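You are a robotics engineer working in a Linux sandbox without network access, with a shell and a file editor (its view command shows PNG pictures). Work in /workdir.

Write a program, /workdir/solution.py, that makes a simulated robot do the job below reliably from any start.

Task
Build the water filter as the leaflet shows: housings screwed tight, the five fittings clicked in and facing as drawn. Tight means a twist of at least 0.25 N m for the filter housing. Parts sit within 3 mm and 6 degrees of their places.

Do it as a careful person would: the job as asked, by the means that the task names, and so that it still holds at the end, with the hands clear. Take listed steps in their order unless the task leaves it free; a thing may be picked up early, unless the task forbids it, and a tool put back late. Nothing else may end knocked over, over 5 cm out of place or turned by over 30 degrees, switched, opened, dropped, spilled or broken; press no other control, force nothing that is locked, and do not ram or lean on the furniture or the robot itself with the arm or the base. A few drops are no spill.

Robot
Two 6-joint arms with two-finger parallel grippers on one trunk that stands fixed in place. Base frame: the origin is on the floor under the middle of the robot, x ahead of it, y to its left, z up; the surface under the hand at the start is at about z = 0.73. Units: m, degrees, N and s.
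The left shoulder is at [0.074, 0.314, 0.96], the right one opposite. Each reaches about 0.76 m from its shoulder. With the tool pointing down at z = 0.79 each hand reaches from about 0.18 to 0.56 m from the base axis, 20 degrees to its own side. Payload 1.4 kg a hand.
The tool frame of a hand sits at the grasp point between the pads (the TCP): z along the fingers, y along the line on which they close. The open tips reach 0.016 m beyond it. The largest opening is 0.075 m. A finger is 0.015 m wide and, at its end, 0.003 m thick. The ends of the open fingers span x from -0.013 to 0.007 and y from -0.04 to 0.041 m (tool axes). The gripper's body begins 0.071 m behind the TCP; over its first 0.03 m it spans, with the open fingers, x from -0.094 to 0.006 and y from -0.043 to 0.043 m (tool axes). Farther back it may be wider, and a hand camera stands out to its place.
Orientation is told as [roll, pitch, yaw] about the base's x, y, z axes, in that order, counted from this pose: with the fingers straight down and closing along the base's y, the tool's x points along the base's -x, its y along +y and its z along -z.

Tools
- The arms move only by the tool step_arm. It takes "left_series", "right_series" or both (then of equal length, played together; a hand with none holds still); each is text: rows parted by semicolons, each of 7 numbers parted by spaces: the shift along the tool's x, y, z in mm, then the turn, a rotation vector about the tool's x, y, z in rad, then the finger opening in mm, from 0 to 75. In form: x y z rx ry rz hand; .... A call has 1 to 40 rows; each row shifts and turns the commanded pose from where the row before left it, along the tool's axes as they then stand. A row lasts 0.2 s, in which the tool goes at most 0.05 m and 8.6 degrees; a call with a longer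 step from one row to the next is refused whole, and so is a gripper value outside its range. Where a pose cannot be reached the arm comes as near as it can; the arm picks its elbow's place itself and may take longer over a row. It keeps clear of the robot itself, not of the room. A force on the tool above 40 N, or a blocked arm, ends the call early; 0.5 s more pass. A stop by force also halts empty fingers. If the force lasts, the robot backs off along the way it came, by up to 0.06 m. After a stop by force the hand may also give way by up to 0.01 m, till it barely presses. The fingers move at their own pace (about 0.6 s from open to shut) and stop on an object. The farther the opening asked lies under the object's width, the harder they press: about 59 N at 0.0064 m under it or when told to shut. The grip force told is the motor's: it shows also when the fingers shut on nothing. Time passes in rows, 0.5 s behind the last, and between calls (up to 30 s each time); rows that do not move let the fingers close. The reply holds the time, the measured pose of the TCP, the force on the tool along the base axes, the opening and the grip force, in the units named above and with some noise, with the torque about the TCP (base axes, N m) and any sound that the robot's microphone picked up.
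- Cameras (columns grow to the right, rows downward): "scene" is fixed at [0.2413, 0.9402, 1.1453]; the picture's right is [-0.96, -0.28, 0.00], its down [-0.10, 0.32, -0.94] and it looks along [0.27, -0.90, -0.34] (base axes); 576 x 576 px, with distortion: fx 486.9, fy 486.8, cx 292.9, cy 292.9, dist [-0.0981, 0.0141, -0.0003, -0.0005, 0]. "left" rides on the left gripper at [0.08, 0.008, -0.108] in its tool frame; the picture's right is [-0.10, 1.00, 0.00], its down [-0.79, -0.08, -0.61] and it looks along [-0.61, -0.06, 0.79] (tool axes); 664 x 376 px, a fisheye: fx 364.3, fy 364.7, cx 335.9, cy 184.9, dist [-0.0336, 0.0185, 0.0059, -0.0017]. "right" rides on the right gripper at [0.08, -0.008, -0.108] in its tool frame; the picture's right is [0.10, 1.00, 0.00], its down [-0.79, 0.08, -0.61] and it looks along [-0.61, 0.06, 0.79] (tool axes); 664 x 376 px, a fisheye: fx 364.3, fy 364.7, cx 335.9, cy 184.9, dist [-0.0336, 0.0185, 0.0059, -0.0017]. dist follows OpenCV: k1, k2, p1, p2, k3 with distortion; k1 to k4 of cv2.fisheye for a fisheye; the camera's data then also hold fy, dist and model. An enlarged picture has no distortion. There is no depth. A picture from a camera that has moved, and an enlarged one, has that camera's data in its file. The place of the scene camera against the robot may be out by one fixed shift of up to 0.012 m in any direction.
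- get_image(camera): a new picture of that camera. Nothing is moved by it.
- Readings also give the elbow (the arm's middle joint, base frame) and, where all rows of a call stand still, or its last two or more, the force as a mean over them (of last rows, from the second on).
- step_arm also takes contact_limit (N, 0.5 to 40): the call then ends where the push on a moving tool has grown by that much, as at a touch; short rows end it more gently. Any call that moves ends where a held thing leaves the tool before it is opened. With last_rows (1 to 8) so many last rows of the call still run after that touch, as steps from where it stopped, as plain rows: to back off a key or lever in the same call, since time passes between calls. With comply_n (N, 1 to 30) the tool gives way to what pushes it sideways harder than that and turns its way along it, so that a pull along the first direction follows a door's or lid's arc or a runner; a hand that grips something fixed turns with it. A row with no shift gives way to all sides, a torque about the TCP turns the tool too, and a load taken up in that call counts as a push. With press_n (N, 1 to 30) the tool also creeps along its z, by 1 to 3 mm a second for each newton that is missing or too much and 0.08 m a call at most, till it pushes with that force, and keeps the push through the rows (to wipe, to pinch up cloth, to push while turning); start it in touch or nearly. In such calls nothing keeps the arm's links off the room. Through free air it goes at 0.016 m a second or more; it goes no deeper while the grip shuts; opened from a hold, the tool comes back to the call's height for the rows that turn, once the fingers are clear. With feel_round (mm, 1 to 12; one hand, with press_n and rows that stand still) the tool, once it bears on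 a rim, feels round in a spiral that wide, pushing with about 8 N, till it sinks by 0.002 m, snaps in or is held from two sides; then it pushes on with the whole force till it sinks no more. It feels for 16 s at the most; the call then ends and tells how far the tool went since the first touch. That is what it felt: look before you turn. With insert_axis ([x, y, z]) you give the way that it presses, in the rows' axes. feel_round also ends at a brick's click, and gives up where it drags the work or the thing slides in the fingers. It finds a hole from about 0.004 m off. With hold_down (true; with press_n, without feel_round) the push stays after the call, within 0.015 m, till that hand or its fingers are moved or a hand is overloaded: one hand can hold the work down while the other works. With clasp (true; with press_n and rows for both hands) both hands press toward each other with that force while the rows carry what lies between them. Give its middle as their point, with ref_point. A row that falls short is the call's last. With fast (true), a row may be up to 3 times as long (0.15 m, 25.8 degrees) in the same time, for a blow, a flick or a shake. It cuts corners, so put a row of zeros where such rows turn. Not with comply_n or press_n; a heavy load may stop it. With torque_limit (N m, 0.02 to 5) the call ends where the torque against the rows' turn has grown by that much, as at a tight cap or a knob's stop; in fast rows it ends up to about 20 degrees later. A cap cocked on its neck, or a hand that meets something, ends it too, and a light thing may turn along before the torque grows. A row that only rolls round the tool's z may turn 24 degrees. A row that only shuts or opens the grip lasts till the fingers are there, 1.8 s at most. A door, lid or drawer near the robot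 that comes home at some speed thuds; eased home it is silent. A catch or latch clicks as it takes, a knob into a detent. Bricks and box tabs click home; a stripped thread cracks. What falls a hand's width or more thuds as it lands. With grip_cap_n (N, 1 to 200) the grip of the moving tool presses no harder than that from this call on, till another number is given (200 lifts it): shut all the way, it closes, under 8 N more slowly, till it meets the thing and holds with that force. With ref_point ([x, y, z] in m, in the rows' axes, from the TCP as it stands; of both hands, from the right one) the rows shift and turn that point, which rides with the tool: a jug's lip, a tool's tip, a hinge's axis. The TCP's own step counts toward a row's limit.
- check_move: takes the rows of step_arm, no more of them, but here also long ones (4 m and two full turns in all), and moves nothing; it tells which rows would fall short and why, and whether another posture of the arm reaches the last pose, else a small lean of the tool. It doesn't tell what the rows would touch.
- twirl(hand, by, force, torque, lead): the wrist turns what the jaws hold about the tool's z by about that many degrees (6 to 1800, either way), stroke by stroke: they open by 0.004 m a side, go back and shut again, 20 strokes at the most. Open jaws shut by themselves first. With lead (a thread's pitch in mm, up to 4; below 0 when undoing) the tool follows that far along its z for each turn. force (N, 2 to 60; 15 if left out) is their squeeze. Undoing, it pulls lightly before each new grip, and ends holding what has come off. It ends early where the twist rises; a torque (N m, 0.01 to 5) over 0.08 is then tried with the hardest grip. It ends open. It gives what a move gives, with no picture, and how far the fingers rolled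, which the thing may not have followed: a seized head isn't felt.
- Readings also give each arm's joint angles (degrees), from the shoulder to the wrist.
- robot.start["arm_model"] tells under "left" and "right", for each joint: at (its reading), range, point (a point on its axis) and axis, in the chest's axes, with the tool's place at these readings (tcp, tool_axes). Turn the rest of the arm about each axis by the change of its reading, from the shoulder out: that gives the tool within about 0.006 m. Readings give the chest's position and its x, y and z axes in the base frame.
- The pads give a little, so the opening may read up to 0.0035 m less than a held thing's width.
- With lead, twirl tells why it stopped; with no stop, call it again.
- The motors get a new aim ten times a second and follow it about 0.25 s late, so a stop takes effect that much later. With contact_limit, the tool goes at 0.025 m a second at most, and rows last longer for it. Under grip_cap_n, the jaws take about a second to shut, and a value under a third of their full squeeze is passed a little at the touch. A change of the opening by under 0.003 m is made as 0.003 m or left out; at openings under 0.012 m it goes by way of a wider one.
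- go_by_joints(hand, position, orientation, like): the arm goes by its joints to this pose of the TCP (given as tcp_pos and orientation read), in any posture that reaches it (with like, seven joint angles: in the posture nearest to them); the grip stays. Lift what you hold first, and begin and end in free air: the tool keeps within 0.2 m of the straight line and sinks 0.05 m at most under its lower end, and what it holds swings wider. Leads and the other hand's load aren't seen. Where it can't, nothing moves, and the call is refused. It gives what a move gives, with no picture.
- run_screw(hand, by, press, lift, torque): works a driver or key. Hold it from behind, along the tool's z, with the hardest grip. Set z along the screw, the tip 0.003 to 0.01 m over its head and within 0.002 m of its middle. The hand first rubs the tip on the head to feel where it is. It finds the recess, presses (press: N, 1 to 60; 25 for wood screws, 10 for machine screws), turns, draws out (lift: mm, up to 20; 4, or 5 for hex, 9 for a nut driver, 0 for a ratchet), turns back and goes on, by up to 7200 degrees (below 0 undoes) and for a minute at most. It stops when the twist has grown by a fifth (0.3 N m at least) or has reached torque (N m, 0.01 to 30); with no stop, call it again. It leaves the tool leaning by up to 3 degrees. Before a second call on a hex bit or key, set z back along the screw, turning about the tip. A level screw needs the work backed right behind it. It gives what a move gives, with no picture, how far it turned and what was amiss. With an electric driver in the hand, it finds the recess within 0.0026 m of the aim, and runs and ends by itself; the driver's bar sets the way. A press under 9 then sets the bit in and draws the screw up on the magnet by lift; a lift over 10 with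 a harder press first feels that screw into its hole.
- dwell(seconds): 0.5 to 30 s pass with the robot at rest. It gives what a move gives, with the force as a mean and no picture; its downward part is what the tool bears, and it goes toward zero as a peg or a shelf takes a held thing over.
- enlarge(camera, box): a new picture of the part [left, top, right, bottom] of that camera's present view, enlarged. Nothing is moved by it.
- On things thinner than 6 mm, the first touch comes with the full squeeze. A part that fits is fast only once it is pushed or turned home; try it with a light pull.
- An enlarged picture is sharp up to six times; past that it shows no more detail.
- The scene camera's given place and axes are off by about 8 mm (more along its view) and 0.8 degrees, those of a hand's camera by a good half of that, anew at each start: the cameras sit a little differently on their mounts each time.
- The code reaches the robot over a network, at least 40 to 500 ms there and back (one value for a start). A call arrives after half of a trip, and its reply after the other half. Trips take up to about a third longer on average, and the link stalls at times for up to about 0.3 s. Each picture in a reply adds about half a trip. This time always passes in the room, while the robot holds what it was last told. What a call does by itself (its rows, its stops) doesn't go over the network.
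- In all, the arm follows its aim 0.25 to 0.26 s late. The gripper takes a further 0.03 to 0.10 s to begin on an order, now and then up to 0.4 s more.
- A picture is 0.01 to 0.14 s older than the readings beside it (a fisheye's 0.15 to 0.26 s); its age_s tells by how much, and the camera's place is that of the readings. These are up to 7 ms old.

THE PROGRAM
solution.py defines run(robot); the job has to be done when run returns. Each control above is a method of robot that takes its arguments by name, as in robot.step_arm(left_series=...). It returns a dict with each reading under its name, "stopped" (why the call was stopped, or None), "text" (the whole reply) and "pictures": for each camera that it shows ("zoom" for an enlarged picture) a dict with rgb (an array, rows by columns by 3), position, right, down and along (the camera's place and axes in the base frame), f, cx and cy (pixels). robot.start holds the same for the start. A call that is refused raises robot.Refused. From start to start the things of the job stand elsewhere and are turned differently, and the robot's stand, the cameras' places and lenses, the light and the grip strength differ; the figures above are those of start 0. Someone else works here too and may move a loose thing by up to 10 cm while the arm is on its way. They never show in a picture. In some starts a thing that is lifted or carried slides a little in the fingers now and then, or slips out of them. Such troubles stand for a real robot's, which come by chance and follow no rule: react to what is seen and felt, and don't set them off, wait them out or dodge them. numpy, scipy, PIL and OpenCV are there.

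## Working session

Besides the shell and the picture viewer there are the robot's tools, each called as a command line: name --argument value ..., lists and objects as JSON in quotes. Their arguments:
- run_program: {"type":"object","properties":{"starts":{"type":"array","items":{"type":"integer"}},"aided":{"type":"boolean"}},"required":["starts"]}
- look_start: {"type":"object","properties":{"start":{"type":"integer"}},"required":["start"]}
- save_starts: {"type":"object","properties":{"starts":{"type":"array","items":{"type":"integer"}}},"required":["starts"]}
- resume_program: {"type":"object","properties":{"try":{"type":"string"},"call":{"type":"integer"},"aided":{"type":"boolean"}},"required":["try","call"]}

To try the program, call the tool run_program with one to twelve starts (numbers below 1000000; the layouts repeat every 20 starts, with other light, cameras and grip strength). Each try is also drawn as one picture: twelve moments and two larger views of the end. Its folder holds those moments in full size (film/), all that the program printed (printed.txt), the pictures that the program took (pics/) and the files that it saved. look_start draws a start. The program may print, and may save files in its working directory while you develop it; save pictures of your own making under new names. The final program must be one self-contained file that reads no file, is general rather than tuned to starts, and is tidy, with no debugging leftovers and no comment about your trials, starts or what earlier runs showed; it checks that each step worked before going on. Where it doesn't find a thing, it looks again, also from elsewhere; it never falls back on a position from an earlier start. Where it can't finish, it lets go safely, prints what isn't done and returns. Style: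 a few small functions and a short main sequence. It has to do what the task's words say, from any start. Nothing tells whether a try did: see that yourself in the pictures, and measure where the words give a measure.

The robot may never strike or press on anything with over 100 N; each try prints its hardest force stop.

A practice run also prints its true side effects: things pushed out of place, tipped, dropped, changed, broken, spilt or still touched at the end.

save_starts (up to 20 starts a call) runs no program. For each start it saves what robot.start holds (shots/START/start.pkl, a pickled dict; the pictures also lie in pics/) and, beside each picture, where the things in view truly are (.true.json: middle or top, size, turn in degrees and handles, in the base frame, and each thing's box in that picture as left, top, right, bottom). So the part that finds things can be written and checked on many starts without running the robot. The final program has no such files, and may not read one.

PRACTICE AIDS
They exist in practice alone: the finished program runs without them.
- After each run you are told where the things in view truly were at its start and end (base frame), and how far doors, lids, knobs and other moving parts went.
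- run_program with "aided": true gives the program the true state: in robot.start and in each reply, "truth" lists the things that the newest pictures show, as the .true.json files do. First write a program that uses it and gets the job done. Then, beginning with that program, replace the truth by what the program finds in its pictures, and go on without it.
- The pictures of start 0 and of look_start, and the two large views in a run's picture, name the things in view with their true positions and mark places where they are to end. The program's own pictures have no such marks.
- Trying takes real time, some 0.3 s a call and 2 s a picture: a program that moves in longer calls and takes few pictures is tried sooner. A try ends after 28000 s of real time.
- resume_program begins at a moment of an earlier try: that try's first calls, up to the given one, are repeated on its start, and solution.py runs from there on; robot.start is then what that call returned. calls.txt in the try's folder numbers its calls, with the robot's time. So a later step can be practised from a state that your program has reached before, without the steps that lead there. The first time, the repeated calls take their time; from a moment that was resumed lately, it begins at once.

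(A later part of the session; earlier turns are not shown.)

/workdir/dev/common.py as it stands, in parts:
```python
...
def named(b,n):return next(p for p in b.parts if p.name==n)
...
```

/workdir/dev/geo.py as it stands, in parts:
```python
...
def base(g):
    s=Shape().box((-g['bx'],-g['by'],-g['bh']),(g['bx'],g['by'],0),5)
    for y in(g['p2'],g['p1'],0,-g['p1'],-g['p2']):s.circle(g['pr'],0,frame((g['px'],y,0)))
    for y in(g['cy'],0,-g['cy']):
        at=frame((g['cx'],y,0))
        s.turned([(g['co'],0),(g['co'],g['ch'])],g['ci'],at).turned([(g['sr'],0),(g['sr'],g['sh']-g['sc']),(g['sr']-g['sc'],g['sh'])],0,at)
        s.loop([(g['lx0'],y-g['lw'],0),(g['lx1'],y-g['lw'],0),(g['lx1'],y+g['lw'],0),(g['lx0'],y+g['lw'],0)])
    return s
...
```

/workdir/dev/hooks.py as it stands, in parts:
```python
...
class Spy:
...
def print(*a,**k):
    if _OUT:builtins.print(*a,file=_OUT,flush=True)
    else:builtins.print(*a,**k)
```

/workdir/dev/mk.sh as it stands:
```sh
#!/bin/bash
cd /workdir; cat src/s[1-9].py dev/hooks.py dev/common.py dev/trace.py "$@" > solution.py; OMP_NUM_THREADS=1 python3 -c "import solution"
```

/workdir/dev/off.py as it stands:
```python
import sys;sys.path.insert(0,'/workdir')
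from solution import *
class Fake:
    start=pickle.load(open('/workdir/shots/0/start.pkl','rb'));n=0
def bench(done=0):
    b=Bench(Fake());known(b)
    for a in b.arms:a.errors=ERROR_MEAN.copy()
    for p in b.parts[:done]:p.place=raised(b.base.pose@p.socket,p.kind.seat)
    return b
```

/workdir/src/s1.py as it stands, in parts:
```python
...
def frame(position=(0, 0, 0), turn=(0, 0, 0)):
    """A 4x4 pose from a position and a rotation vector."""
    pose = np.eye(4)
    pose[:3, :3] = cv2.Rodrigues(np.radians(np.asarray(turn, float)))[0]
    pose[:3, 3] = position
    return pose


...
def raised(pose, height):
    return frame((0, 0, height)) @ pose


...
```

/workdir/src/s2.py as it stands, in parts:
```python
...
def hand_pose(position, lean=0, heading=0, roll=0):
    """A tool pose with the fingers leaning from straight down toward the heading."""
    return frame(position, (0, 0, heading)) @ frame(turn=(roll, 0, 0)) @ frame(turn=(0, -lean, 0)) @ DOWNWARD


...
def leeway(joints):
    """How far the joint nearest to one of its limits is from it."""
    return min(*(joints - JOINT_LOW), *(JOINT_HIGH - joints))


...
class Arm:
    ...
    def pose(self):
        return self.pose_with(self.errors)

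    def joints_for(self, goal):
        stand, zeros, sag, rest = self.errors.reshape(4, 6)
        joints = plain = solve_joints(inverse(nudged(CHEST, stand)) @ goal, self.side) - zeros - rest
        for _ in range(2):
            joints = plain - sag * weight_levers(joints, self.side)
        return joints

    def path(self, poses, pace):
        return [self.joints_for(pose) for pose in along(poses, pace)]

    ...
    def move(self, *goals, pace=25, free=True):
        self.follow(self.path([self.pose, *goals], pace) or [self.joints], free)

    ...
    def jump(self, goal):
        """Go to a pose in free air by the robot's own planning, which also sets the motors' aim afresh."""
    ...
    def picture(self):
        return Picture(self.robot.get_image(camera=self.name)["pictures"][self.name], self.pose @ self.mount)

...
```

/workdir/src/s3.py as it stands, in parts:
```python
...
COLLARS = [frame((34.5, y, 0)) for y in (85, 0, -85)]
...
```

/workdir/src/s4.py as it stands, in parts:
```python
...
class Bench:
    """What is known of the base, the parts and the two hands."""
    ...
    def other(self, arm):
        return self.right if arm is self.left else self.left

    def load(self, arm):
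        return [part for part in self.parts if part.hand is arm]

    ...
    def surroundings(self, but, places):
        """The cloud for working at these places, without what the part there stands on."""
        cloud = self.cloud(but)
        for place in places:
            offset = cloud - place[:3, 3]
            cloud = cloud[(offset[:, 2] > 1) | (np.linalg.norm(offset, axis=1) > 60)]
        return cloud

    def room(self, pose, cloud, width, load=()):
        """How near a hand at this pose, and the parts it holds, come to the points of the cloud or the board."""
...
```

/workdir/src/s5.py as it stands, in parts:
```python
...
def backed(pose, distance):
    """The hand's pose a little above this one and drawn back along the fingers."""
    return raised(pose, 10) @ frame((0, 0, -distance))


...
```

```bash
cd /workdir && cat > /tmp/t.py <<'E'
import sys;sys.path.insert(0,'/workdir/dev')
from off import *
b=bench(9)
H=[named(b,'housing%d'%i) for i in range(3)]
def best(arm,poses,cloud,z,lean):
    res=[]
    for t in range(-90,91,10):
        Ps=[p@frame(turn=(0,0,t))@hand_pose((-3,0,z),lean) for p in poses]
        if len(poses)==1:Ps.append(backed(Ps[0],40))
        lw=min(leeway(arm.joints_for(P)) for P in Ps)
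        if lw<3:continue
        r=min(b.room(P,cloud,68) for P in Ps)
        res.append((min(lw/1.5,r),t,lw,r))
    return '%4d:%2d/%3d'%max(res)[1:] if res else '     -     '
leans=(35,45,55,62,70,78)
print(leans)
for arm in b.arms:
  for i in range(3):
    if arm is b.left and i:continue
    cloud=b.surroundings([H[i]],[H[i].pose])
    for z in(58,75,90,103):print('pick',arm.name[0],i,'%3d'%z,*[best(arm,[H[i].pose],cloud,z,l) for l in leans])
for arm in b.arms:
  for c in range(3):
    S=b.base.pose@COLLARS[c];cloud=b.cloud([p for p in b.parts if np.linalg.norm(p.pose[:2,3]-S[:2,3])<5])
    for z in(58,75,90,103):print('set ',arm.name[0],c,'%3d'%z,*[best(arm,[raised(S,u) for u in(10,60,122)],cloud,z,l) for l in leans])
E
OMP_NUM_THREADS=1 python3 /tmp/t.py
```

```text
(35, 45, 55, 62, 70, 78)
pick l 0  58      -           -       -40: 3/  1  -20:12/ -7  -10:14/ -8  -10:22/-20
pick l 0  75      -           -           -       -30:18/  1  -10:15/ -8  -10:23/ -8
pick l 0  90      -           -           -       -30:18/ 12  -30:30/ -1  -20:33/ -7
pick l 0 103      -           -           -       -40:20/ 13  -30:30/  9  -20:33/ -2
pick r 0  58  -40:24/ 15  -30:46/ 10  -20:51/  2  -20:47/ -7  -10:42/ -8   50:32/-20
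pick r 0  75  -40:21/ 17  -40:34/ 16  -30:44/ 12  -30:38/  1  -10:45/ -8  -10:27/ -8
pick r 0  90   60:30/ 15  -40:33/ 17  -40:38/ 13  -30:38/ 12  -30:32/ -1  -20:37/ -7
pick r 0 103   60:28/ 23  -40:31/ 17  -20:51/ 15  -40:31/ 13  -30:32/  9  -20:38/ -2
pick r 1  58   70:22/  2   20:67/ -4   20:58/ -4   20:50/ -7   40:43/ -6   50:27/-20
pick r 1  75   70:19/  9   80: 4/  4   20:59/  0   20:52/ -4   20:36/ -7   30:23/ -6
pick r 1  90   60:30/ 15   70:27/ 12   80: 3/  2   20:53/  0   20:39/ -4   30:26/ -6
pick r 1 103   60:27/ 23   60:40/ 16   70:32/ 11   20:54/  3   20:42/ -2   20:24/ -5
pick r 2  58   50:36/ 23   60:34/ 29   60:34/ 28   60:27/ 14   70:10/ -3   60:11/-20
pick r 2  75   50:34/ 23   50:45/ 22   60:34/ 28   50:32/ 20   50:25/ 13   60:11/ -3
pick r 2  90   50:32/ 24   50:44/ 22   60:34/ 28   50:32/ 20   20:43/ 17   50:18/ 11
pick r 2 103   50:30/ 24   50:43/ 22   60:34/ 28   50:32/ 21   10:41/ 18   20:28/ 17
set  l 0  58  -40:32/ 23  -50:45/ 28  -50:55/ 29  -50:51/ 29  -60:37/ 32  -60:33/ 19
set  l 0  75  -20:32/ 23  -50:41/ 31  -60:47/ 37  -50:51/ 29    0:45/ 25  -60:33/ 27
set  l 0  90  -20:28/ 23  -10:47/ 26  -60:45/ 35  -60:42/ 35  -50:47/ 28  -60:33/ 28
set  l 0 103  -20:23/ 24  -10:45/ 26  -50:51/ 29  -50:51/ 31  -50:47/ 32  -50:41/ 28
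set  l 1  58  -10:17/ 13    0:36/ 19    0:52/ 21    0:59/ 22    0:50/ 20    0:34/  7
set  l 1  75  -20:14/ 10    0:32/ 23    0:50/ 23    0:59/ 24    0:53/ 25    0:36/ 11
set  l 1  90  -30: 7/ 14  -10:33/ 20    0:47/ 25    0:57/ 25    0:56/ 25    0:39/ 18
set  l 1 103      -       -40:30/ 21    0:44/ 26    0:55/ 26    0:56/ 26    0:41/ 25
set  l 2  58      -       -10:15/ 14    0:30/ 21    0:42/ 22    0:48/ 20    0:45/  7
set  l 2  75      -       -20:15/  9  -10:34/ 17    0:39/ 24    0:48/ 25    0:45/ 11
set  l 2  90      -       -30:13/ 11  -10:31/ 20    0:36/ 25    0:48/ 25    0:45/ 18
set  l 2 103      -       -30: 7/ 19  -50:31/ 25  -60:39/ 24    0:46/ 26    0:45/ 25
set  r 0  58      -           -        40: 6/ -8   20:18/  8   10:24/ 13    0:24/  7
set  r 0  75      -           -           -        20:13/  9   10:21/ 18    0:22/ 11
set  r 0  90      -           -           -        50:17/  9   10:18/ 19   10:32/ 17
set  r 0 103      -           -           -        40:15/ 15   60:27/ 18   10:30/ 19
set  r 1  58      -        20: 9/  6   10:30/ 15    0:34/ 22    0:45/ 20    0:43/  7
set  r 1  75      -        40: 7/  5   10:26/ 17    0:31/ 24    0:43/ 25    0:43/ 11
set  r 1  90      -           -        60:22/ 19   10:36/ 19    0:41/ 25    0:43/ 18
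set  r 1 103      -           -        40:28/ 19   60:34/ 24    0:39/ 26    0:43/ 25
set  r 2  58   30:12/ 19   40:37/ 23   10:52/ 25   10:62/ 26    0:53/ 20    0:37/  7
set  r 2  75   30: 5/ 20   20:34/ 23   10:49/ 25   10:59/ 26    0:54/ 25    0:39/ 11
set  r 2  90      -        30:31/ 21   10:46/ 26   10:57/ 26   10:53/ 26    0:42/ 18
set  r 2 103      -        30:27/ 21   10:44/ 26   10:55/ 26   10:56/ 26   10:39/ 26
```

```bash
cd /workdir
cat > dev/e20.py <<'E'
def run(robot):
    robot=Spy(robot);out=[]
    try:
        b=Bench(robot)
        for a in b.arms:
            s=a.side
            for k,(x,y,z,lean,head) in enumerate(((370,55+s*70,950,0,-s*15),(350,55+s*290,950,0,-s*20),(410,55+s*330,940,0,s*0),(330,55+s*200,930,15,-s*35),(300,55+s*260,930,-10,0))):
                g=hand_pose((x,y,z),lean,head)
                a.move(g) if k else a.jump(g)
                p=a.picture();out.append(dict(arm=a.name,k=k,joints=a.joints,width=a.width,data=p.data,other=b.other(a).joints))
            a.move(hand_pose((300,440*s,980),10,10*s))
        pickle.dump(dict(start={k:v for k,v in robot.start.items()},views=out),open('views.pkl','wb'))
    except Exception:print(traceback.format_exc())
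E
dev/mk.sh dev/e20.py
```

```text
(no output)
```

run_program --starts '[0,1,2,3,4,5,6,8,9,11,12,13]' --aided true

```text
start 0: the program ran to its end; ended at 38 s after 24 calls; force stops 0; side effects: none; picture: runs/037_start0/film.png
truly, at the start (base frame, m): sealing ring middle [0.395, 0.267, 0.755], turned -90.0 degrees; sediment cartridge middle [0.595, 0.345, 0.796], turned -90.0 degrees; centring cap middle [0.495, 0.265, 0.752], turned -90.0 degrees; sealing ring middle [0.395, 0.345, 0.755], turned -90.0 degrees; carbon cartridge middle [0.595, 0.425, 0.796], turned -90.0 degrees; centring cap middle [0.495, 0.345, 0.752], turned -90.0 degrees; sealing ring middle [0.395, 0.423, 0.755], turned -90.0 degrees; resin cartridge middle [0.595, 0.265, 0.796], turned -90.0 degrees; centring cap middle [0.495, 0.425, 0.752], turned -90.0 degrees; top brace middle [0.38, 0.055, 0.751], turned -90.0 degrees; filter housing middle [0.595, -0.155, 0.811], turned -90.0 degrees; filter housing middle [0.595, -0.24, 0.811], turned -90.0 degrees; filter housing middle [0.595, -0.325, 0.811], turned -90.0 degrees; inlet elbow middle [0.385, -0.32, 0.77], turned -90.0 degrees; pressure gauge middle [0.385, -0.265, 0.766], turned -90.0 degrees; drain stopper middle [0.385, -0.14, 0.763], turned -90.0 degrees
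truly, at the end (base frame, m): sealing ring middle [0.395, 0.267, 0.755], turned -90.0 degrees; sediment cartridge middle [0.595, 0.345, 0.796], turned -90.0 degrees; centring cap middle [0.495, 0.265, 0.752], turned -90.0 degrees; sealing ring middle [0.395, 0.345, 0.755], turned -90.0 degrees; carbon cartridge middle [0.595, 0.425, 0.796], turned -90.0 degrees; centring cap middle [0.495, 0.345, 0.752], turned -90.0 degrees; sealing ring middle [0.395, 0.423, 0.755], turned -90.0 degrees; resin cartridge middle [0.595, 0.265, 0.796], turned -90.0 degrees; centring cap middle [0.495, 0.425, 0.752], turned -90.0 degrees; top brace middle [0.38, 0.055, 0.751], turned -90.0 degrees; filter housing middle [0.595, -0.155, 0.811], turned -90.0 degrees; filter housing middle [0.595, -0.24, 0.811], turned -90.0 degrees; filter housing middle [0.595, -0.325, 0.811], turned -90.0 degrees; inlet elbow middle [0.385, -0.32, 0.77], turned -90.0 degrees; pressure gauge middle [0.385, -0.265, 0.766], turned -90.0 degrees; drain stopper middle [0.385, -0.14, 0.763], turned -90.0 degrees

start 1: the program ran to its end; ended at 42 s after 24 calls; force stops 0; side effects: none; picture: runs/037_start1/film.png
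truly, at the start (base frame, m): sealing ring middle [0.395, 0.267, 0.755], turned -90.0 degrees; sediment cartridge middle [0.595, 0.345, 0.796], turned -90.0 degrees; centring cap middle [0.495, 0.265, 0.752], turned -90.0 degrees; sealing ring middle [0.395, 0.345, 0.755], turned -90.0 degrees; carbon cartridge middle [0.595, 0.425, 0.796], turned -90.0 degrees; centring cap middle [0.495, 0.345, 0.752], turned -90.0 degrees; sealing ring middle [0.395, 0.423, 0.755], turned -90.0 degrees; resin cartridge middle [0.595, 0.265, 0.796], turned -90.0 degrees; centring cap middle [0.495, 0.425, 0.752], turned -90.0 degrees; top brace middle [0.38, 0.055, 0.751], turned -90.0 degrees; filter housing middle [0.595, -0.155, 0.811], turned -90.0 degrees; filter housing middle [0.595, -0.24, 0.811], turned -90.0 degrees; filter housing middle [0.595, -0.325, 0.811], turned -90.0 degrees; inlet elbow middle [0.385, -0.32, 0.77], turned -90.0 degrees; pressure gauge middle [0.385, -0.265, 0.766], turned -90.0 degrees; drain stopper middle [0.385, -0.14, 0.763], turned -90.0 degrees
truly, at the end (base frame, m): sealing ring middle [0.395, 0.267, 0.755], turned -90.0 degrees; sediment cartridge middle [0.595, 0.345, 0.796], turned -90.0 degrees; centring cap middle [0.495, 0.265, 0.752], turned -90.0 degrees; sealing ring middle [0.395, 0.345, 0.755], turned -90.0 degrees; carbon cartridge middle [0.595, 0.425, 0.796], turned -90.0 degrees; centring cap middle [0.495, 0.345, 0.752], turned -90.0 degrees; sealing ring middle [0.395, 0.423, 0.755], turned -90.0 degrees; resin cartridge middle [0.595, 0.265, 0.796], turned -90.0 degrees; centring cap middle [0.495, 0.425, 0.752], turned -90.0 degrees; top brace middle [0.38, 0.055, 0.751], turned -90.0 degrees; filter housing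 middle [0.595, -0.155, 0.811], turned -90.0 degrees; filter housing middle [0.595, -0.24, 0.811], turned -90.0 degrees; filter housing middle [0.595, -0.325, 0.811], turned -90.0 degrees; inlet elbow middle [0.385, -0.32, 0.77], turned -90.0 degrees; pressure gauge middle [0.385, -0.265, 0.766], turned -90.0 degrees; drain stopper middle [0.385, -0.14, 0.763], turned -90.0 degrees

start 2: the program ran to its end; ended at 36 s after 24 calls; force stops 0; side effects: none; picture: runs/037_start2/film.png
truly, at the start (base frame, m): sealing ring middle [0.395, 0.267, 0.755], turned -90.0 degrees; sediment cartridge middle [0.595, 0.345, 0.796], turned -90.0 degrees; centring cap middle [0.495, 0.265, 0.752], turned -90.0 degrees; sealing ring middle [0.395, 0.345, 0.755], turned -90.0 degrees; carbon cartridge middle [0.595, 0.425, 0.796], turned -90.0 degrees; centring cap middle [0.495, 0.345, 0.752], turned -90.0 degrees; sealing ring middle [0.395, 0.423, 0.755], turned -90.0 degrees; resin cartridge middle [0.595, 0.265, 0.796], turned -90.0 degrees; centring cap middle [0.495, 0.425, 0.752], turned -90.0 degrees; top brace middle [0.38, 0.055, 0.751], turned -90.0 degrees; filter housing middle [0.595, -0.155, 0.811], turned -90.0 degrees; filter housing middle [0.595, -0.24, 0.811], turned -90.0 degrees; filter housing middle [0.595, -0.325, 0.811], turned -90.0 degrees; inlet elbow middle [0.385, -0.32, 0.77], turned -90.0 degrees; pressure gauge middle [0.385, -0.265, 0.766], turned -90.0 degrees; drain stopper middle [0.385, -0.14, 0.763], turned -90.0 degrees
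truly, at the end (base frame, m): sealing ring middle [0.395, 0.267, 0.755], turned -90.0 degrees; sediment cartridge middle [0.595, 0.345, 0.796], turned -90.0 degrees; centring cap middle [0.495, 0.265, 0.752], turned -90.0 degrees; sealing ring middle [0.395, 0.345, 0.755], turned -90.0 degrees; carbon cartridge middle [0.595, 0.425, 0.796], turned -90.0 degrees; centring cap middle [0.495, 0.345, 0.752], turned -90.0 degrees; sealing ring middle [0.395, 0.423, 0.755], turned -90.0 degrees; resin cartridge middle [0.595, 0.265, 0.796], turned -90.0 degrees; centring cap middle [0.495, 0.425, 0.752], turned -90.0 degrees; top brace middle [0.38, 0.055, 0.751], turned -90.0 degrees; filter housing middle [0.595, -0.155, 0.811], turned -90.0 degrees; filter housing middle [0.595, -0.24, 0.811], turned -90.0 degrees; filter housing middle [0.595, -0.325, 0.811], turned -90.0 degrees; inlet elbow middle [0.385, -0.32, 0.77], turned -90.0 degrees; pressure gauge middle [0.385, -0.265, 0.766], turned -90.0 degrees; drain stopper middle [0.385, -0.14, 0.763], turned -90.0 degrees

start 3: the program ran to its end; ended at 36 s after 24 calls; force stops 0; side effects: none; picture: runs/037_start3/film.png
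truly, at the start (base frame, m): sealing ring middle [0.395, 0.267, 0.755], turned -90.0 degrees; sediment cartridge middle [0.595, 0.345, 0.796], turned -90.0 degrees; centring cap middle [0.495, 0.265, 0.752], turned -90.0 degrees; sealing ring middle [0.395, 0.345, 0.755], turned -90.0 degrees; carbon cartridge middle [0.595, 0.425, 0.796], turned -90.0 degrees; centring cap middle [0.495, 0.345, 0.752], turned -90.0 degrees; sealing ring middle [0.395, 0.423, 0.755], turned -90.0 degrees; resin cartridge middle [0.595, 0.265, 0.796], turned -90.0 degrees; centring cap middle [0.495, 0.425, 0.752], turned -90.0 degrees; top brace middle [0.38, 0.055, 0.751], turned -90.0 degrees; filter housing middle [0.595, -0.155, 0.811], turned -90.0 degrees; filter housing middle [0.595, -0.24, 0.811], turned -90.0 degrees; filter housing middle [0.595, -0.325, 0.811], turned -90.0 degrees; inlet elbow middle [0.385, -0.32, 0.77], turned -90.0 degrees; pressure gauge middle [0.385, -0.265, 0.766], turned -90.0 degrees; drain stopper middle [0.385, -0.14, 0.763], turned -90.0 degrees
truly, at the end (base frame, m): sealing ring middle [0.395, 0.267, 0.755], turned -90.0 degrees; sediment cartridge middle [0.595, 0.345, 0.796], turned -90.0 degrees; centring cap middle [0.495, 0.265, 0.752], turned -90.0 degrees; sealing ring middle [0.395, 0.345, 0.755], turned -90.0 degrees; carbon cartridge middle [0.595, 0.425, 0.796], turned -90.0 degrees; centring cap middle [0.495, 0.345, 0.752], turned -90.0 degrees; sealing ring middle [0.395, 0.423, 0.755], turned -90.0 degrees; resin cartridge middle [0.595, 0.265, 0.796], turned -90.0 degrees; centring cap middle [0.495, 0.425, 0.752], turned -90.0 degrees; top brace middle [0.38, 0.055, 0.751], turned -90.0 degrees; filter housing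 middle [0.595, -0.155, 0.811], turned -90.0 degrees; filter housing middle [0.595, -0.24, 0.811], turned -90.0 degrees; filter housing middle [0.595, -0.325, 0.811], turned -90.0 degrees; inlet elbow middle [0.385, -0.32, 0.77], turned -90.0 degrees; pressure gauge middle [0.385, -0.265, 0.766], turned -90.0 degrees; drain stopper middle [0.385, -0.14, 0.763], turned -90.0 degrees

start 4: the program ran to its end; ended at 36 s after 24 calls; force stops 0; side effects: none; picture: runs/037_start4/film.png
truly, at the start (base frame, m): sealing ring middle [0.395, 0.267, 0.755], turned -90.0 degrees; sediment cartridge middle [0.595, 0.345, 0.796], turned -90.0 degrees; centring cap middle [0.495, 0.265, 0.752], turned -90.0 degrees; sealing ring middle [0.395, 0.345, 0.755], turned -90.0 degrees; carbon cartridge middle [0.595, 0.425, 0.796], turned -90.0 degrees; centring cap middle [0.495, 0.345, 0.752], turned -90.0 degrees; sealing ring middle [0.395, 0.423, 0.755], turned -90.0 degrees; resin cartridge middle [0.595, 0.265, 0.796], turned -90.0 degrees; centring cap middle [0.495, 0.425, 0.752], turned -90.0 degrees; top brace middle [0.38, 0.055, 0.751], turned -90.0 degrees; filter housing middle [0.595, -0.155, 0.811], turned -90.0 degrees; filter housing middle [0.595, -0.24, 0.811], turned -90.0 degrees; filter housing middle [0.595, -0.325, 0.811], turned -90.0 degrees; inlet elbow middle [0.385, -0.32, 0.77], turned -90.0 degrees; pressure gauge middle [0.385, -0.265, 0.766], turned -90.0 degrees; drain stopper middle [0.385, -0.14, 0.763], turned -90.0 degrees
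truly, at the end (base frame, m): sealing ring middle [0.395, 0.267, 0.755], turned -90.0 degrees; sediment cartridge middle [0.595, 0.345, 0.796], turned -90.0 degrees; centring cap middle [0.495, 0.265, 0.752], turned -90.0 degrees; sealing ring middle [0.395, 0.345, 0.755], turned -90.0 degrees; carbon cartridge middle [0.595, 0.425, 0.796], turned -90.0 degrees; centring cap middle [0.495, 0.345, 0.752], turned -90.0 degrees; sealing ring middle [0.395, 0.423, 0.755], turned -90.0 degrees; resin cartridge middle [0.595, 0.265, 0.796], turned -90.0 degrees; centring cap middle [0.495, 0.425, 0.752], turned -90.0 degrees; top brace middle [0.38, 0.055, 0.751], turned -90.0 degrees; filter housing middle [0.595, -0.155, 0.811], turned -90.0 degrees; filter housing middle [0.595, -0.24, 0.811], turned -90.0 degrees; filter housing middle [0.595, -0.325, 0.811], turned -90.0 degrees; inlet elbow middle [0.385, -0.32, 0.77], turned -90.0 degrees; pressure gauge middle [0.385, -0.265, 0.766], turned -90.0 degrees; drain stopper middle [0.385, -0.14, 0.763], turned -90.0 degrees

start 5: the program ran to its end; ended at 44 s after 24 calls; force stops 0; side effects: none; picture: runs/037_start5/film.png
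truly, at the start (base frame, m): sealing ring middle [0.395, 0.267, 0.755], turned -90.0 degrees; sediment cartridge middle [0.595, 0.345, 0.796], turned -90.0 degrees; centring cap middle [0.495, 0.265, 0.752], turned -90.0 degrees; sealing ring middle [0.395, 0.345, 0.755], turned -90.0 degrees; carbon cartridge middle [0.595, 0.425, 0.796], turned -90.0 degrees; centring cap middle [0.495, 0.345, 0.752], turned -90.0 degrees; sealing ring middle [0.395, 0.423, 0.755], turned -90.0 degrees; resin cartridge middle [0.595, 0.265, 0.796], turned -90.0 degrees; centring cap middle [0.495, 0.425, 0.752], turned -90.0 degrees; top brace middle [0.38, 0.055, 0.751], turned -90.0 degrees; filter housing middle [0.595, -0.155, 0.811], turned -90.0 degrees; filter housing middle [0.595, -0.24, 0.811], turned -90.0 degrees; filter housing middle [0.595, -0.325, 0.811], turned -90.0 degrees; inlet elbow middle [0.385, -0.32, 0.77], turned -90.0 degrees; pressure gauge middle [0.385, -0.265, 0.766], turned -90.0 degrees; drain stopper middle [0.385, -0.14, 0.763], turned -90.0 degrees
truly, at the end (base frame, m): sealing ring middle [0.395, 0.267, 0.755], turned -90.0 degrees; sediment cartridge middle [0.595, 0.345, 0.796], turned -90.0 degrees; centring cap middle [0.495, 0.265, 0.752], turned -90.0 degrees; sealing ring middle [0.395, 0.345, 0.755], turned -90.0 degrees; carbon cartridge middle [0.595, 0.425, 0.796], turned -90.0 degrees; centring cap middle [0.495, 0.345, 0.752], turned -90.0 degrees; sealing ring middle [0.395, 0.423, 0.755], turned -90.0 degrees; resin cartridge middle [0.595, 0.265, 0.796], turned -90.0 degrees; centring cap middle [0.495, 0.425, 0.752], turned -90.0 degrees; top brace middle [0.38, 0.055, 0.751], turned -90.0 degrees; filter housing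 middle [0.595, -0.155, 0.811], turned -90.0 degrees; filter housing middle [0.595, -0.24, 0.811], turned -90.0 degrees; filter housing middle [0.595, -0.325, 0.811], turned -90.0 degrees; inlet elbow middle [0.385, -0.32, 0.77], turned -90.0 degrees; pressure gauge middle [0.385, -0.265, 0.766], turned -90.0 degrees; drain stopper middle [0.385, -0.14, 0.763], turned -90.0 degrees

start 6: the program ran to its end; ended at 44 s after 24 calls; force stops 0; side effects: none; picture: runs/037_start6/film.png
truly, at the start (base frame, m): sealing ring middle [0.395, 0.267, 0.755], turned -90.0 degrees; sediment cartridge middle [0.595, 0.345, 0.796], turned -90.0 degrees; centring cap middle [0.495, 0.265, 0.752], turned -90.0 degrees; sealing ring middle [0.395, 0.345, 0.755], turned -90.0 degrees; carbon cartridge middle [0.595, 0.425, 0.796], turned -90.0 degrees; centring cap middle [0.495, 0.345, 0.752], turned -90.0 degrees; sealing ring middle [0.395, 0.423, 0.755], turned -90.0 degrees; resin cartridge middle [0.595, 0.265, 0.796], turned -90.0 degrees; centring cap middle [0.495, 0.425, 0.752], turned -90.0 degrees; top brace middle [0.38, 0.055, 0.751], turned -90.0 degrees; filter housing middle [0.595, -0.155, 0.811], turned -90.0 degrees; filter housing middle [0.595, -0.24, 0.811], turned -90.0 degrees; filter housing middle [0.595, -0.325, 0.811], turned -90.0 degrees; inlet elbow middle [0.385, -0.32, 0.77], turned -90.0 degrees; pressure gauge middle [0.385, -0.265, 0.766], turned -90.0 degrees; drain stopper middle [0.385, -0.14, 0.763], turned -90.0 degrees
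truly, at the end (base frame, m): sealing ring middle [0.395, 0.267, 0.755], turned -90.0 degrees; sediment cartridge middle [0.595, 0.345, 0.796], turned -90.0 degrees; centring cap middle [0.495, 0.265, 0.752], turned -90.0 degrees; sealing ring middle [0.395, 0.345, 0.755], turned -90.0 degrees; carbon cartridge middle [0.595, 0.425, 0.796], turned -90.0 degrees; centring cap middle [0.495, 0.345, 0.752], turned -90.0 degrees; sealing ring middle [0.395, 0.423, 0.755], turned -90.0 degrees; resin cartridge middle [0.595, 0.265, 0.796], turned -90.0 degrees; centring cap middle [0.495, 0.425, 0.752], turned -90.0 degrees; top brace middle [0.38, 0.055, 0.751], turned -90.0 degrees; filter housing middle [0.595, -0.155, 0.811], turned -90.0 degrees; filter housing middle [0.595, -0.24, 0.811], turned -90.0 degrees; filter housing middle [0.595, -0.325, 0.811], turned -90.0 degrees; inlet elbow middle [0.385, -0.32, 0.77], turned -90.0 degrees; pressure gauge middle [0.385, -0.265, 0.766], turned -90.0 degrees; drain stopper middle [0.385, -0.14, 0.763], turned -90.0 degrees

start 8: the program ran to its end; ended at 39 s after 24 calls; force stops 0; side effects: none; picture: runs/037_start8/film.png
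truly, at the start (base frame, m): sealing ring middle [0.395, 0.267, 0.755], turned -90.0 degrees; sediment cartridge middle [0.595, 0.345, 0.796], turned -90.0 degrees; centring cap middle [0.495, 0.265, 0.752], turned -90.0 degrees; sealing ring middle [0.395, 0.345, 0.755], turned -90.0 degrees; carbon cartridge middle [0.595, 0.425, 0.796], turned -90.0 degrees; centring cap middle [0.495, 0.345, 0.752], turned -90.0 degrees; sealing ring middle [0.395, 0.423, 0.755], turned -90.0 degrees; resin cartridge middle [0.595, 0.265, 0.796], turned -90.0 degrees; centring cap middle [0.495, 0.425, 0.752], turned -90.0 degrees; top brace middle [0.38, 0.055, 0.751], turned -90.0 degrees; filter housing middle [0.595, -0.155, 0.811], turned -90.0 degrees; filter housing middle [0.595, -0.24, 0.811], turned -90.0 degrees; filter housing middle [0.595, -0.325, 0.811], turned -90.0 degrees; inlet elbow middle [0.385, -0.32, 0.77], turned -90.0 degrees; pressure gauge middle [0.385, -0.265, 0.766], turned -90.0 degrees; drain stopper middle [0.385, -0.14, 0.763], turned -90.0 degrees
truly, at the end (base frame, m): sealing ring middle [0.395, 0.267, 0.755], turned -90.0 degrees; sediment cartridge middle [0.595, 0.345, 0.796], turned -90.0 degrees; centring cap middle [0.495, 0.265, 0.752], turned -90.0 degrees; sealing ring middle [0.395, 0.345, 0.755], turned -90.0 degrees; carbon cartridge middle [0.595, 0.425, 0.796], turned -90.0 degrees; centring cap middle [0.495, 0.345, 0.752], turned -90.0 degrees; sealing ring middle [0.395, 0.423, 0.755], turned -90.0 degrees; resin cartridge middle [0.595, 0.265, 0.796], turned -90.0 degrees; centring cap middle [0.495, 0.425, 0.752], turned -90.0 degrees; top brace middle [0.38, 0.055, 0.751], turned -90.0 degrees; filter housing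 middle [0.595, -0.155, 0.811], turned -90.0 degrees; filter housing middle [0.595, -0.24, 0.811], turned -90.0 degrees; filter housing middle [0.595, -0.325, 0.811], turned -90.0 degrees; inlet elbow middle [0.385, -0.32, 0.77], turned -90.0 degrees; pressure gauge middle [0.385, -0.265, 0.766], turned -90.0 degrees; drain stopper middle [0.385, -0.14, 0.763], turned -90.0 degrees

start 9: the program ran to its end; ended at 40 s after 24 calls; force stops 0; side effects: none; picture: runs/037_start9/film.png
truly, at the start (base frame, m): sealing ring middle [0.395, 0.267, 0.755], turned -90.0 degrees; sediment cartridge middle [0.595, 0.345, 0.796], turned -90.0 degrees; centring cap middle [0.495, 0.265, 0.752], turned -90.0 degrees; sealing ring middle [0.395, 0.345, 0.755], turned -90.0 degrees; carbon cartridge middle [0.595, 0.425, 0.796], turned -90.0 degrees; centring cap middle [0.495, 0.345, 0.752], turned -90.0 degrees; sealing ring middle [0.395, 0.423, 0.755], turned -90.0 degrees; resin cartridge middle [0.595, 0.265, 0.796], turned -90.0 degrees; centring cap middle [0.495, 0.425, 0.752], turned -90.0 degrees; top brace middle [0.38, 0.055, 0.751], turned -90.0 degrees; filter housing middle [0.595, -0.155, 0.811], turned -90.0 degrees; filter housing middle [0.595, -0.24, 0.811], turned -90.0 degrees; filter housing middle [0.595, -0.325, 0.811], turned -90.0 degrees; inlet elbow middle [0.385, -0.32, 0.77], turned -90.0 degrees; pressure gauge middle [0.385, -0.265, 0.766], turned -90.0 degrees; drain stopper middle [0.385, -0.14, 0.763], turned -90.0 degrees
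truly, at the end (base frame, m): sealing ring middle [0.395, 0.267, 0.755], turned -90.0 degrees; sediment cartridge middle [0.595, 0.345, 0.796], turned -90.0 degrees; centring cap middle [0.495, 0.265, 0.752], turned -90.0 degrees; sealing ring middle [0.395, 0.345, 0.755], turned -90.0 degrees; carbon cartridge middle [0.595, 0.425, 0.796], turned -90.0 degrees; centring cap middle [0.495, 0.345, 0.752], turned -90.0 degrees; sealing ring middle [0.395, 0.423, 0.755], turned -90.0 degrees; resin cartridge middle [0.595, 0.265, 0.796], turned -90.0 degrees; centring cap middle [0.495, 0.425, 0.752], turned -90.0 degrees; top brace middle [0.38, 0.055, 0.751], turned -90.0 degrees; filter housing middle [0.595, -0.155, 0.811], turned -90.0 degrees; filter housing middle [0.595, -0.24, 0.811], turned -90.0 degrees; filter housing middle [0.595, -0.325, 0.811], turned -90.0 degrees; inlet elbow middle [0.385, -0.32, 0.77], turned -90.0 degrees; pressure gauge middle [0.385, -0.265, 0.766], turned -90.0 degrees; drain stopper middle [0.385, -0.14, 0.763], turned -90.0 degrees

start 11: the program ran to its end; ended at 44 s after 24 calls; force stops 0; side effects: none; picture: runs/037_start11/film.png
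truly, at the start (base frame, m): sealing ring middle [0.395, 0.267, 0.755], turned -90.0 degrees; sediment cartridge middle [0.595, 0.345, 0.796], turned -90.0 degrees; centring cap middle [0.495, 0.265, 0.752], turned -90.0 degrees; sealing ring middle [0.395, 0.345, 0.755], turned -90.0 degrees; carbon cartridge middle [0.595, 0.425, 0.796], turned -90.0 degrees; centring cap middle [0.495, 0.345, 0.752], turned -90.0 degrees; sealing ring middle [0.395, 0.423, 0.755], turned -90.0 degrees; resin cartridge middle [0.595, 0.265, 0.796], turned -90.0 degrees; centring cap middle [0.495, 0.425, 0.752], turned -90.0 degrees; top brace middle [0.38, 0.055, 0.751], turned -90.0 degrees; filter housing middle [0.595, -0.155, 0.811], turned -90.0 degrees; filter housing middle [0.595, -0.24, 0.811], turned -90.0 degrees; filter housing middle [0.595, -0.325, 0.811], turned -90.0 degrees; inlet elbow middle [0.385, -0.32, 0.77], turned -90.0 degrees; pressure gauge middle [0.385, -0.265, 0.766], turned -90.0 degrees; drain stopper middle [0.385, -0.14, 0.763], turned -90.0 degrees
truly, at the end (base frame, m): sealing ring middle [0.395, 0.267, 0.755], turned -90.0 degrees; sediment cartridge middle [0.595, 0.345, 0.796], turned -90.0 degrees; centring cap middle [0.495, 0.265, 0.752], turned -90.0 degrees; sealing ring middle [0.395, 0.345, 0.755], turned -90.0 degrees; carbon cartridge middle [0.595, 0.425, 0.796], turned -90.0 degrees; centring cap middle [0.495, 0.345, 0.752], turned -90.0 degrees; sealing ring middle [0.395, 0.423, 0.755], turned -90.0 degrees; resin cartridge middle [0.595, 0.265, 0.796], turned -90.0 degrees; centring cap middle [0.495, 0.425, 0.752], turned -90.0 degrees; top brace middle [0.38, 0.055, 0.751], turned -90.0 degrees; filter housing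 middle [0.595, -0.155, 0.811], turned -90.0 degrees; filter housing middle [0.595, -0.24, 0.811], turned -90.0 degrees; filter housing middle [0.595, -0.325, 0.811], turned -90.0 degrees; inlet elbow middle [0.385, -0.32, 0.77], turned -90.0 degrees; pressure gauge middle [0.385, -0.265, 0.766], turned -90.0 degrees; drain stopper middle [0.385, -0.14, 0.763], turned -90.0 degrees

start 12: the program ran to its end; ended at 39 s after 24 calls; force stops 0; side effects: none; picture: runs/037_start12/film.png
truly, at the start (base frame, m): sealing ring middle [0.395, 0.267, 0.755], turned -90.0 degrees; sediment cartridge middle [0.595, 0.345, 0.796], turned -90.0 degrees; centring cap middle [0.495, 0.265, 0.752], turned -90.0 degrees; sealing ring middle [0.395, 0.345, 0.755], turned -90.0 degrees; carbon cartridge middle [0.595, 0.425, 0.796], turned -90.0 degrees; centring cap middle [0.495, 0.345, 0.752], turned -90.0 degrees; sealing ring middle [0.395, 0.423, 0.755], turned -90.0 degrees; resin cartridge middle [0.595, 0.265, 0.796], turned -90.0 degrees; centring cap middle [0.495, 0.425, 0.752], turned -90.0 degrees; top brace middle [0.38, 0.055, 0.751], turned -90.0 degrees; filter housing middle [0.595, -0.155, 0.811], turned -90.0 degrees; filter housing middle [0.595, -0.24, 0.811], turned -90.0 degrees; filter housing middle [0.595, -0.325, 0.811], turned -90.0 degrees; inlet elbow middle [0.385, -0.32, 0.77], turned -90.0 degrees; pressure gauge middle [0.385, -0.265, 0.766], turned -90.0 degrees; drain stopper middle [0.385, -0.14, 0.763], turned -90.0 degrees
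truly, at the end (base frame, m): sealing ring middle [0.395, 0.267, 0.755], turned -90.0 degrees; sediment cartridge middle [0.595, 0.345, 0.796], turned -90.0 degrees; centring cap middle [0.495, 0.265, 0.752], turned -90.0 degrees; sealing ring middle [0.395, 0.345, 0.755], turned -90.0 degrees; carbon cartridge middle [0.595, 0.425, 0.796], turned -90.0 degrees; centring cap middle [0.495, 0.345, 0.752], turned -90.0 degrees; sealing ring middle [0.395, 0.423, 0.755], turned -90.0 degrees; resin cartridge middle [0.595, 0.265, 0.796], turned -90.0 degrees; centring cap middle [0.495, 0.425, 0.752], turned -90.0 degrees; top brace middle [0.38, 0.055, 0.751], turned -90.0 degrees; filter housing middle [0.595, -0.155, 0.811], turned -90.0 degrees; filter housing middle [0.595, -0.24, 0.811], turned -90.0 degrees; filter housing middle [0.595, -0.325, 0.811], turned -90.0 degrees; inlet elbow middle [0.385, -0.32, 0.77], turned -90.0 degrees; pressure gauge middle [0.385, -0.265, 0.766], turned -90.0 degrees; drain stopper middle [0.385, -0.14, 0.763], turned -90.0 degrees

start 13: the program ran to its end; ended at 44 s after 24 calls; force stops 0; side effects: none; picture: runs/037_start13/film.png
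truly, at the start (base frame, m): sealing ring middle [0.395, 0.267, 0.755], turned -90.0 degrees; sediment cartridge middle [0.595, 0.345, 0.796], turned -90.0 degrees; centring cap middle [0.495, 0.265, 0.752], turned -90.0 degrees; sealing ring middle [0.395, 0.345, 0.755], turned -90.0 degrees; carbon cartridge middle [0.595, 0.425, 0.796], turned -90.0 degrees; centring cap middle [0.495, 0.345, 0.752], turned -90.0 degrees; sealing ring middle [0.395, 0.423, 0.755], turned -90.0 degrees; resin cartridge middle [0.595, 0.265, 0.796], turned -90.0 degrees; centring cap middle [0.495, 0.425, 0.752], turned -90.0 degrees; top brace middle [0.38, 0.055, 0.751], turned -90.0 degrees; filter housing middle [0.595, -0.155, 0.811], turned -90.0 degrees; filter housing middle [0.595, -0.24, 0.811], turned -90.0 degrees; filter housing middle [0.595, -0.325, 0.811], turned -90.0 degrees; inlet elbow middle [0.385, -0.32, 0.77], turned -90.0 degrees; pressure gauge middle [0.385, -0.265, 0.766], turned -90.0 degrees; drain stopper middle [0.385, -0.14, 0.763], turned -90.0 degrees
truly, at the end (base frame, m): sealing ring middle [0.395, 0.267, 0.755], turned -90.0 degrees; sediment cartridge middle [0.595, 0.345, 0.796], turned -90.0 degrees; centring cap middle [0.495, 0.265, 0.752], turned -90.0 degrees; sealing ring middle [0.395, 0.345, 0.755], turned -90.0 degrees; carbon cartridge middle [0.595, 0.425, 0.796], turned -90.0 degrees; centring cap middle [0.495, 0.345, 0.752], turned -90.0 degrees; sealing ring middle [0.395, 0.423, 0.755], turned -90.0 degrees; resin cartridge middle [0.595, 0.265, 0.796], turned -90.0 degrees; centring cap middle [0.495, 0.425, 0.752], turned -90.0 degrees; top brace middle [0.38, 0.055, 0.751], turned -90.0 degrees; filter housing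 middle [0.595, -0.155, 0.811], turned -90.0 degrees; filter housing middle [0.595, -0.24, 0.811], turned -90.0 degrees; filter housing middle [0.595, -0.325, 0.811], turned -90.0 degrees; inlet elbow middle [0.385, -0.32, 0.77], turned -90.0 degrees; pressure gauge middle [0.385, -0.265, 0.766], turned -90.0 degrees; drain stopper middle [0.385, -0.14, 0.763], turned -90.0 degrees
```

```bash
cd /workdir && cat > /tmp/t.py <<'E'
import pickle,cv2,numpy as np
rows=[]
for s,ks in((0,(0,1,2)),(5,(3,4,5)),(9,(6,7,8))):
    v=pickle.load(open('runs/037_start%d/views.pkl'%s,'rb'))['views']
    rows.append(np.hstack([np.asarray(v[k]['data']['rgb'])[::-1,::-1,::-1] for k in ks]))
cv2.imwrite('/tmp/m.png',cv2.resize(np.vstack(rows),None,fx=.8,fy=.8,interpolation=cv2.INTER_AREA))
print(v[0]['data'].keys())
E
python3 /tmp/t.py
```

```text
dict_keys(['position', 'right', 'down', 'along', 'f', 'cx', 'cy', 'fy', 'dist', 'model', 'age_s', 'rgb'])
```

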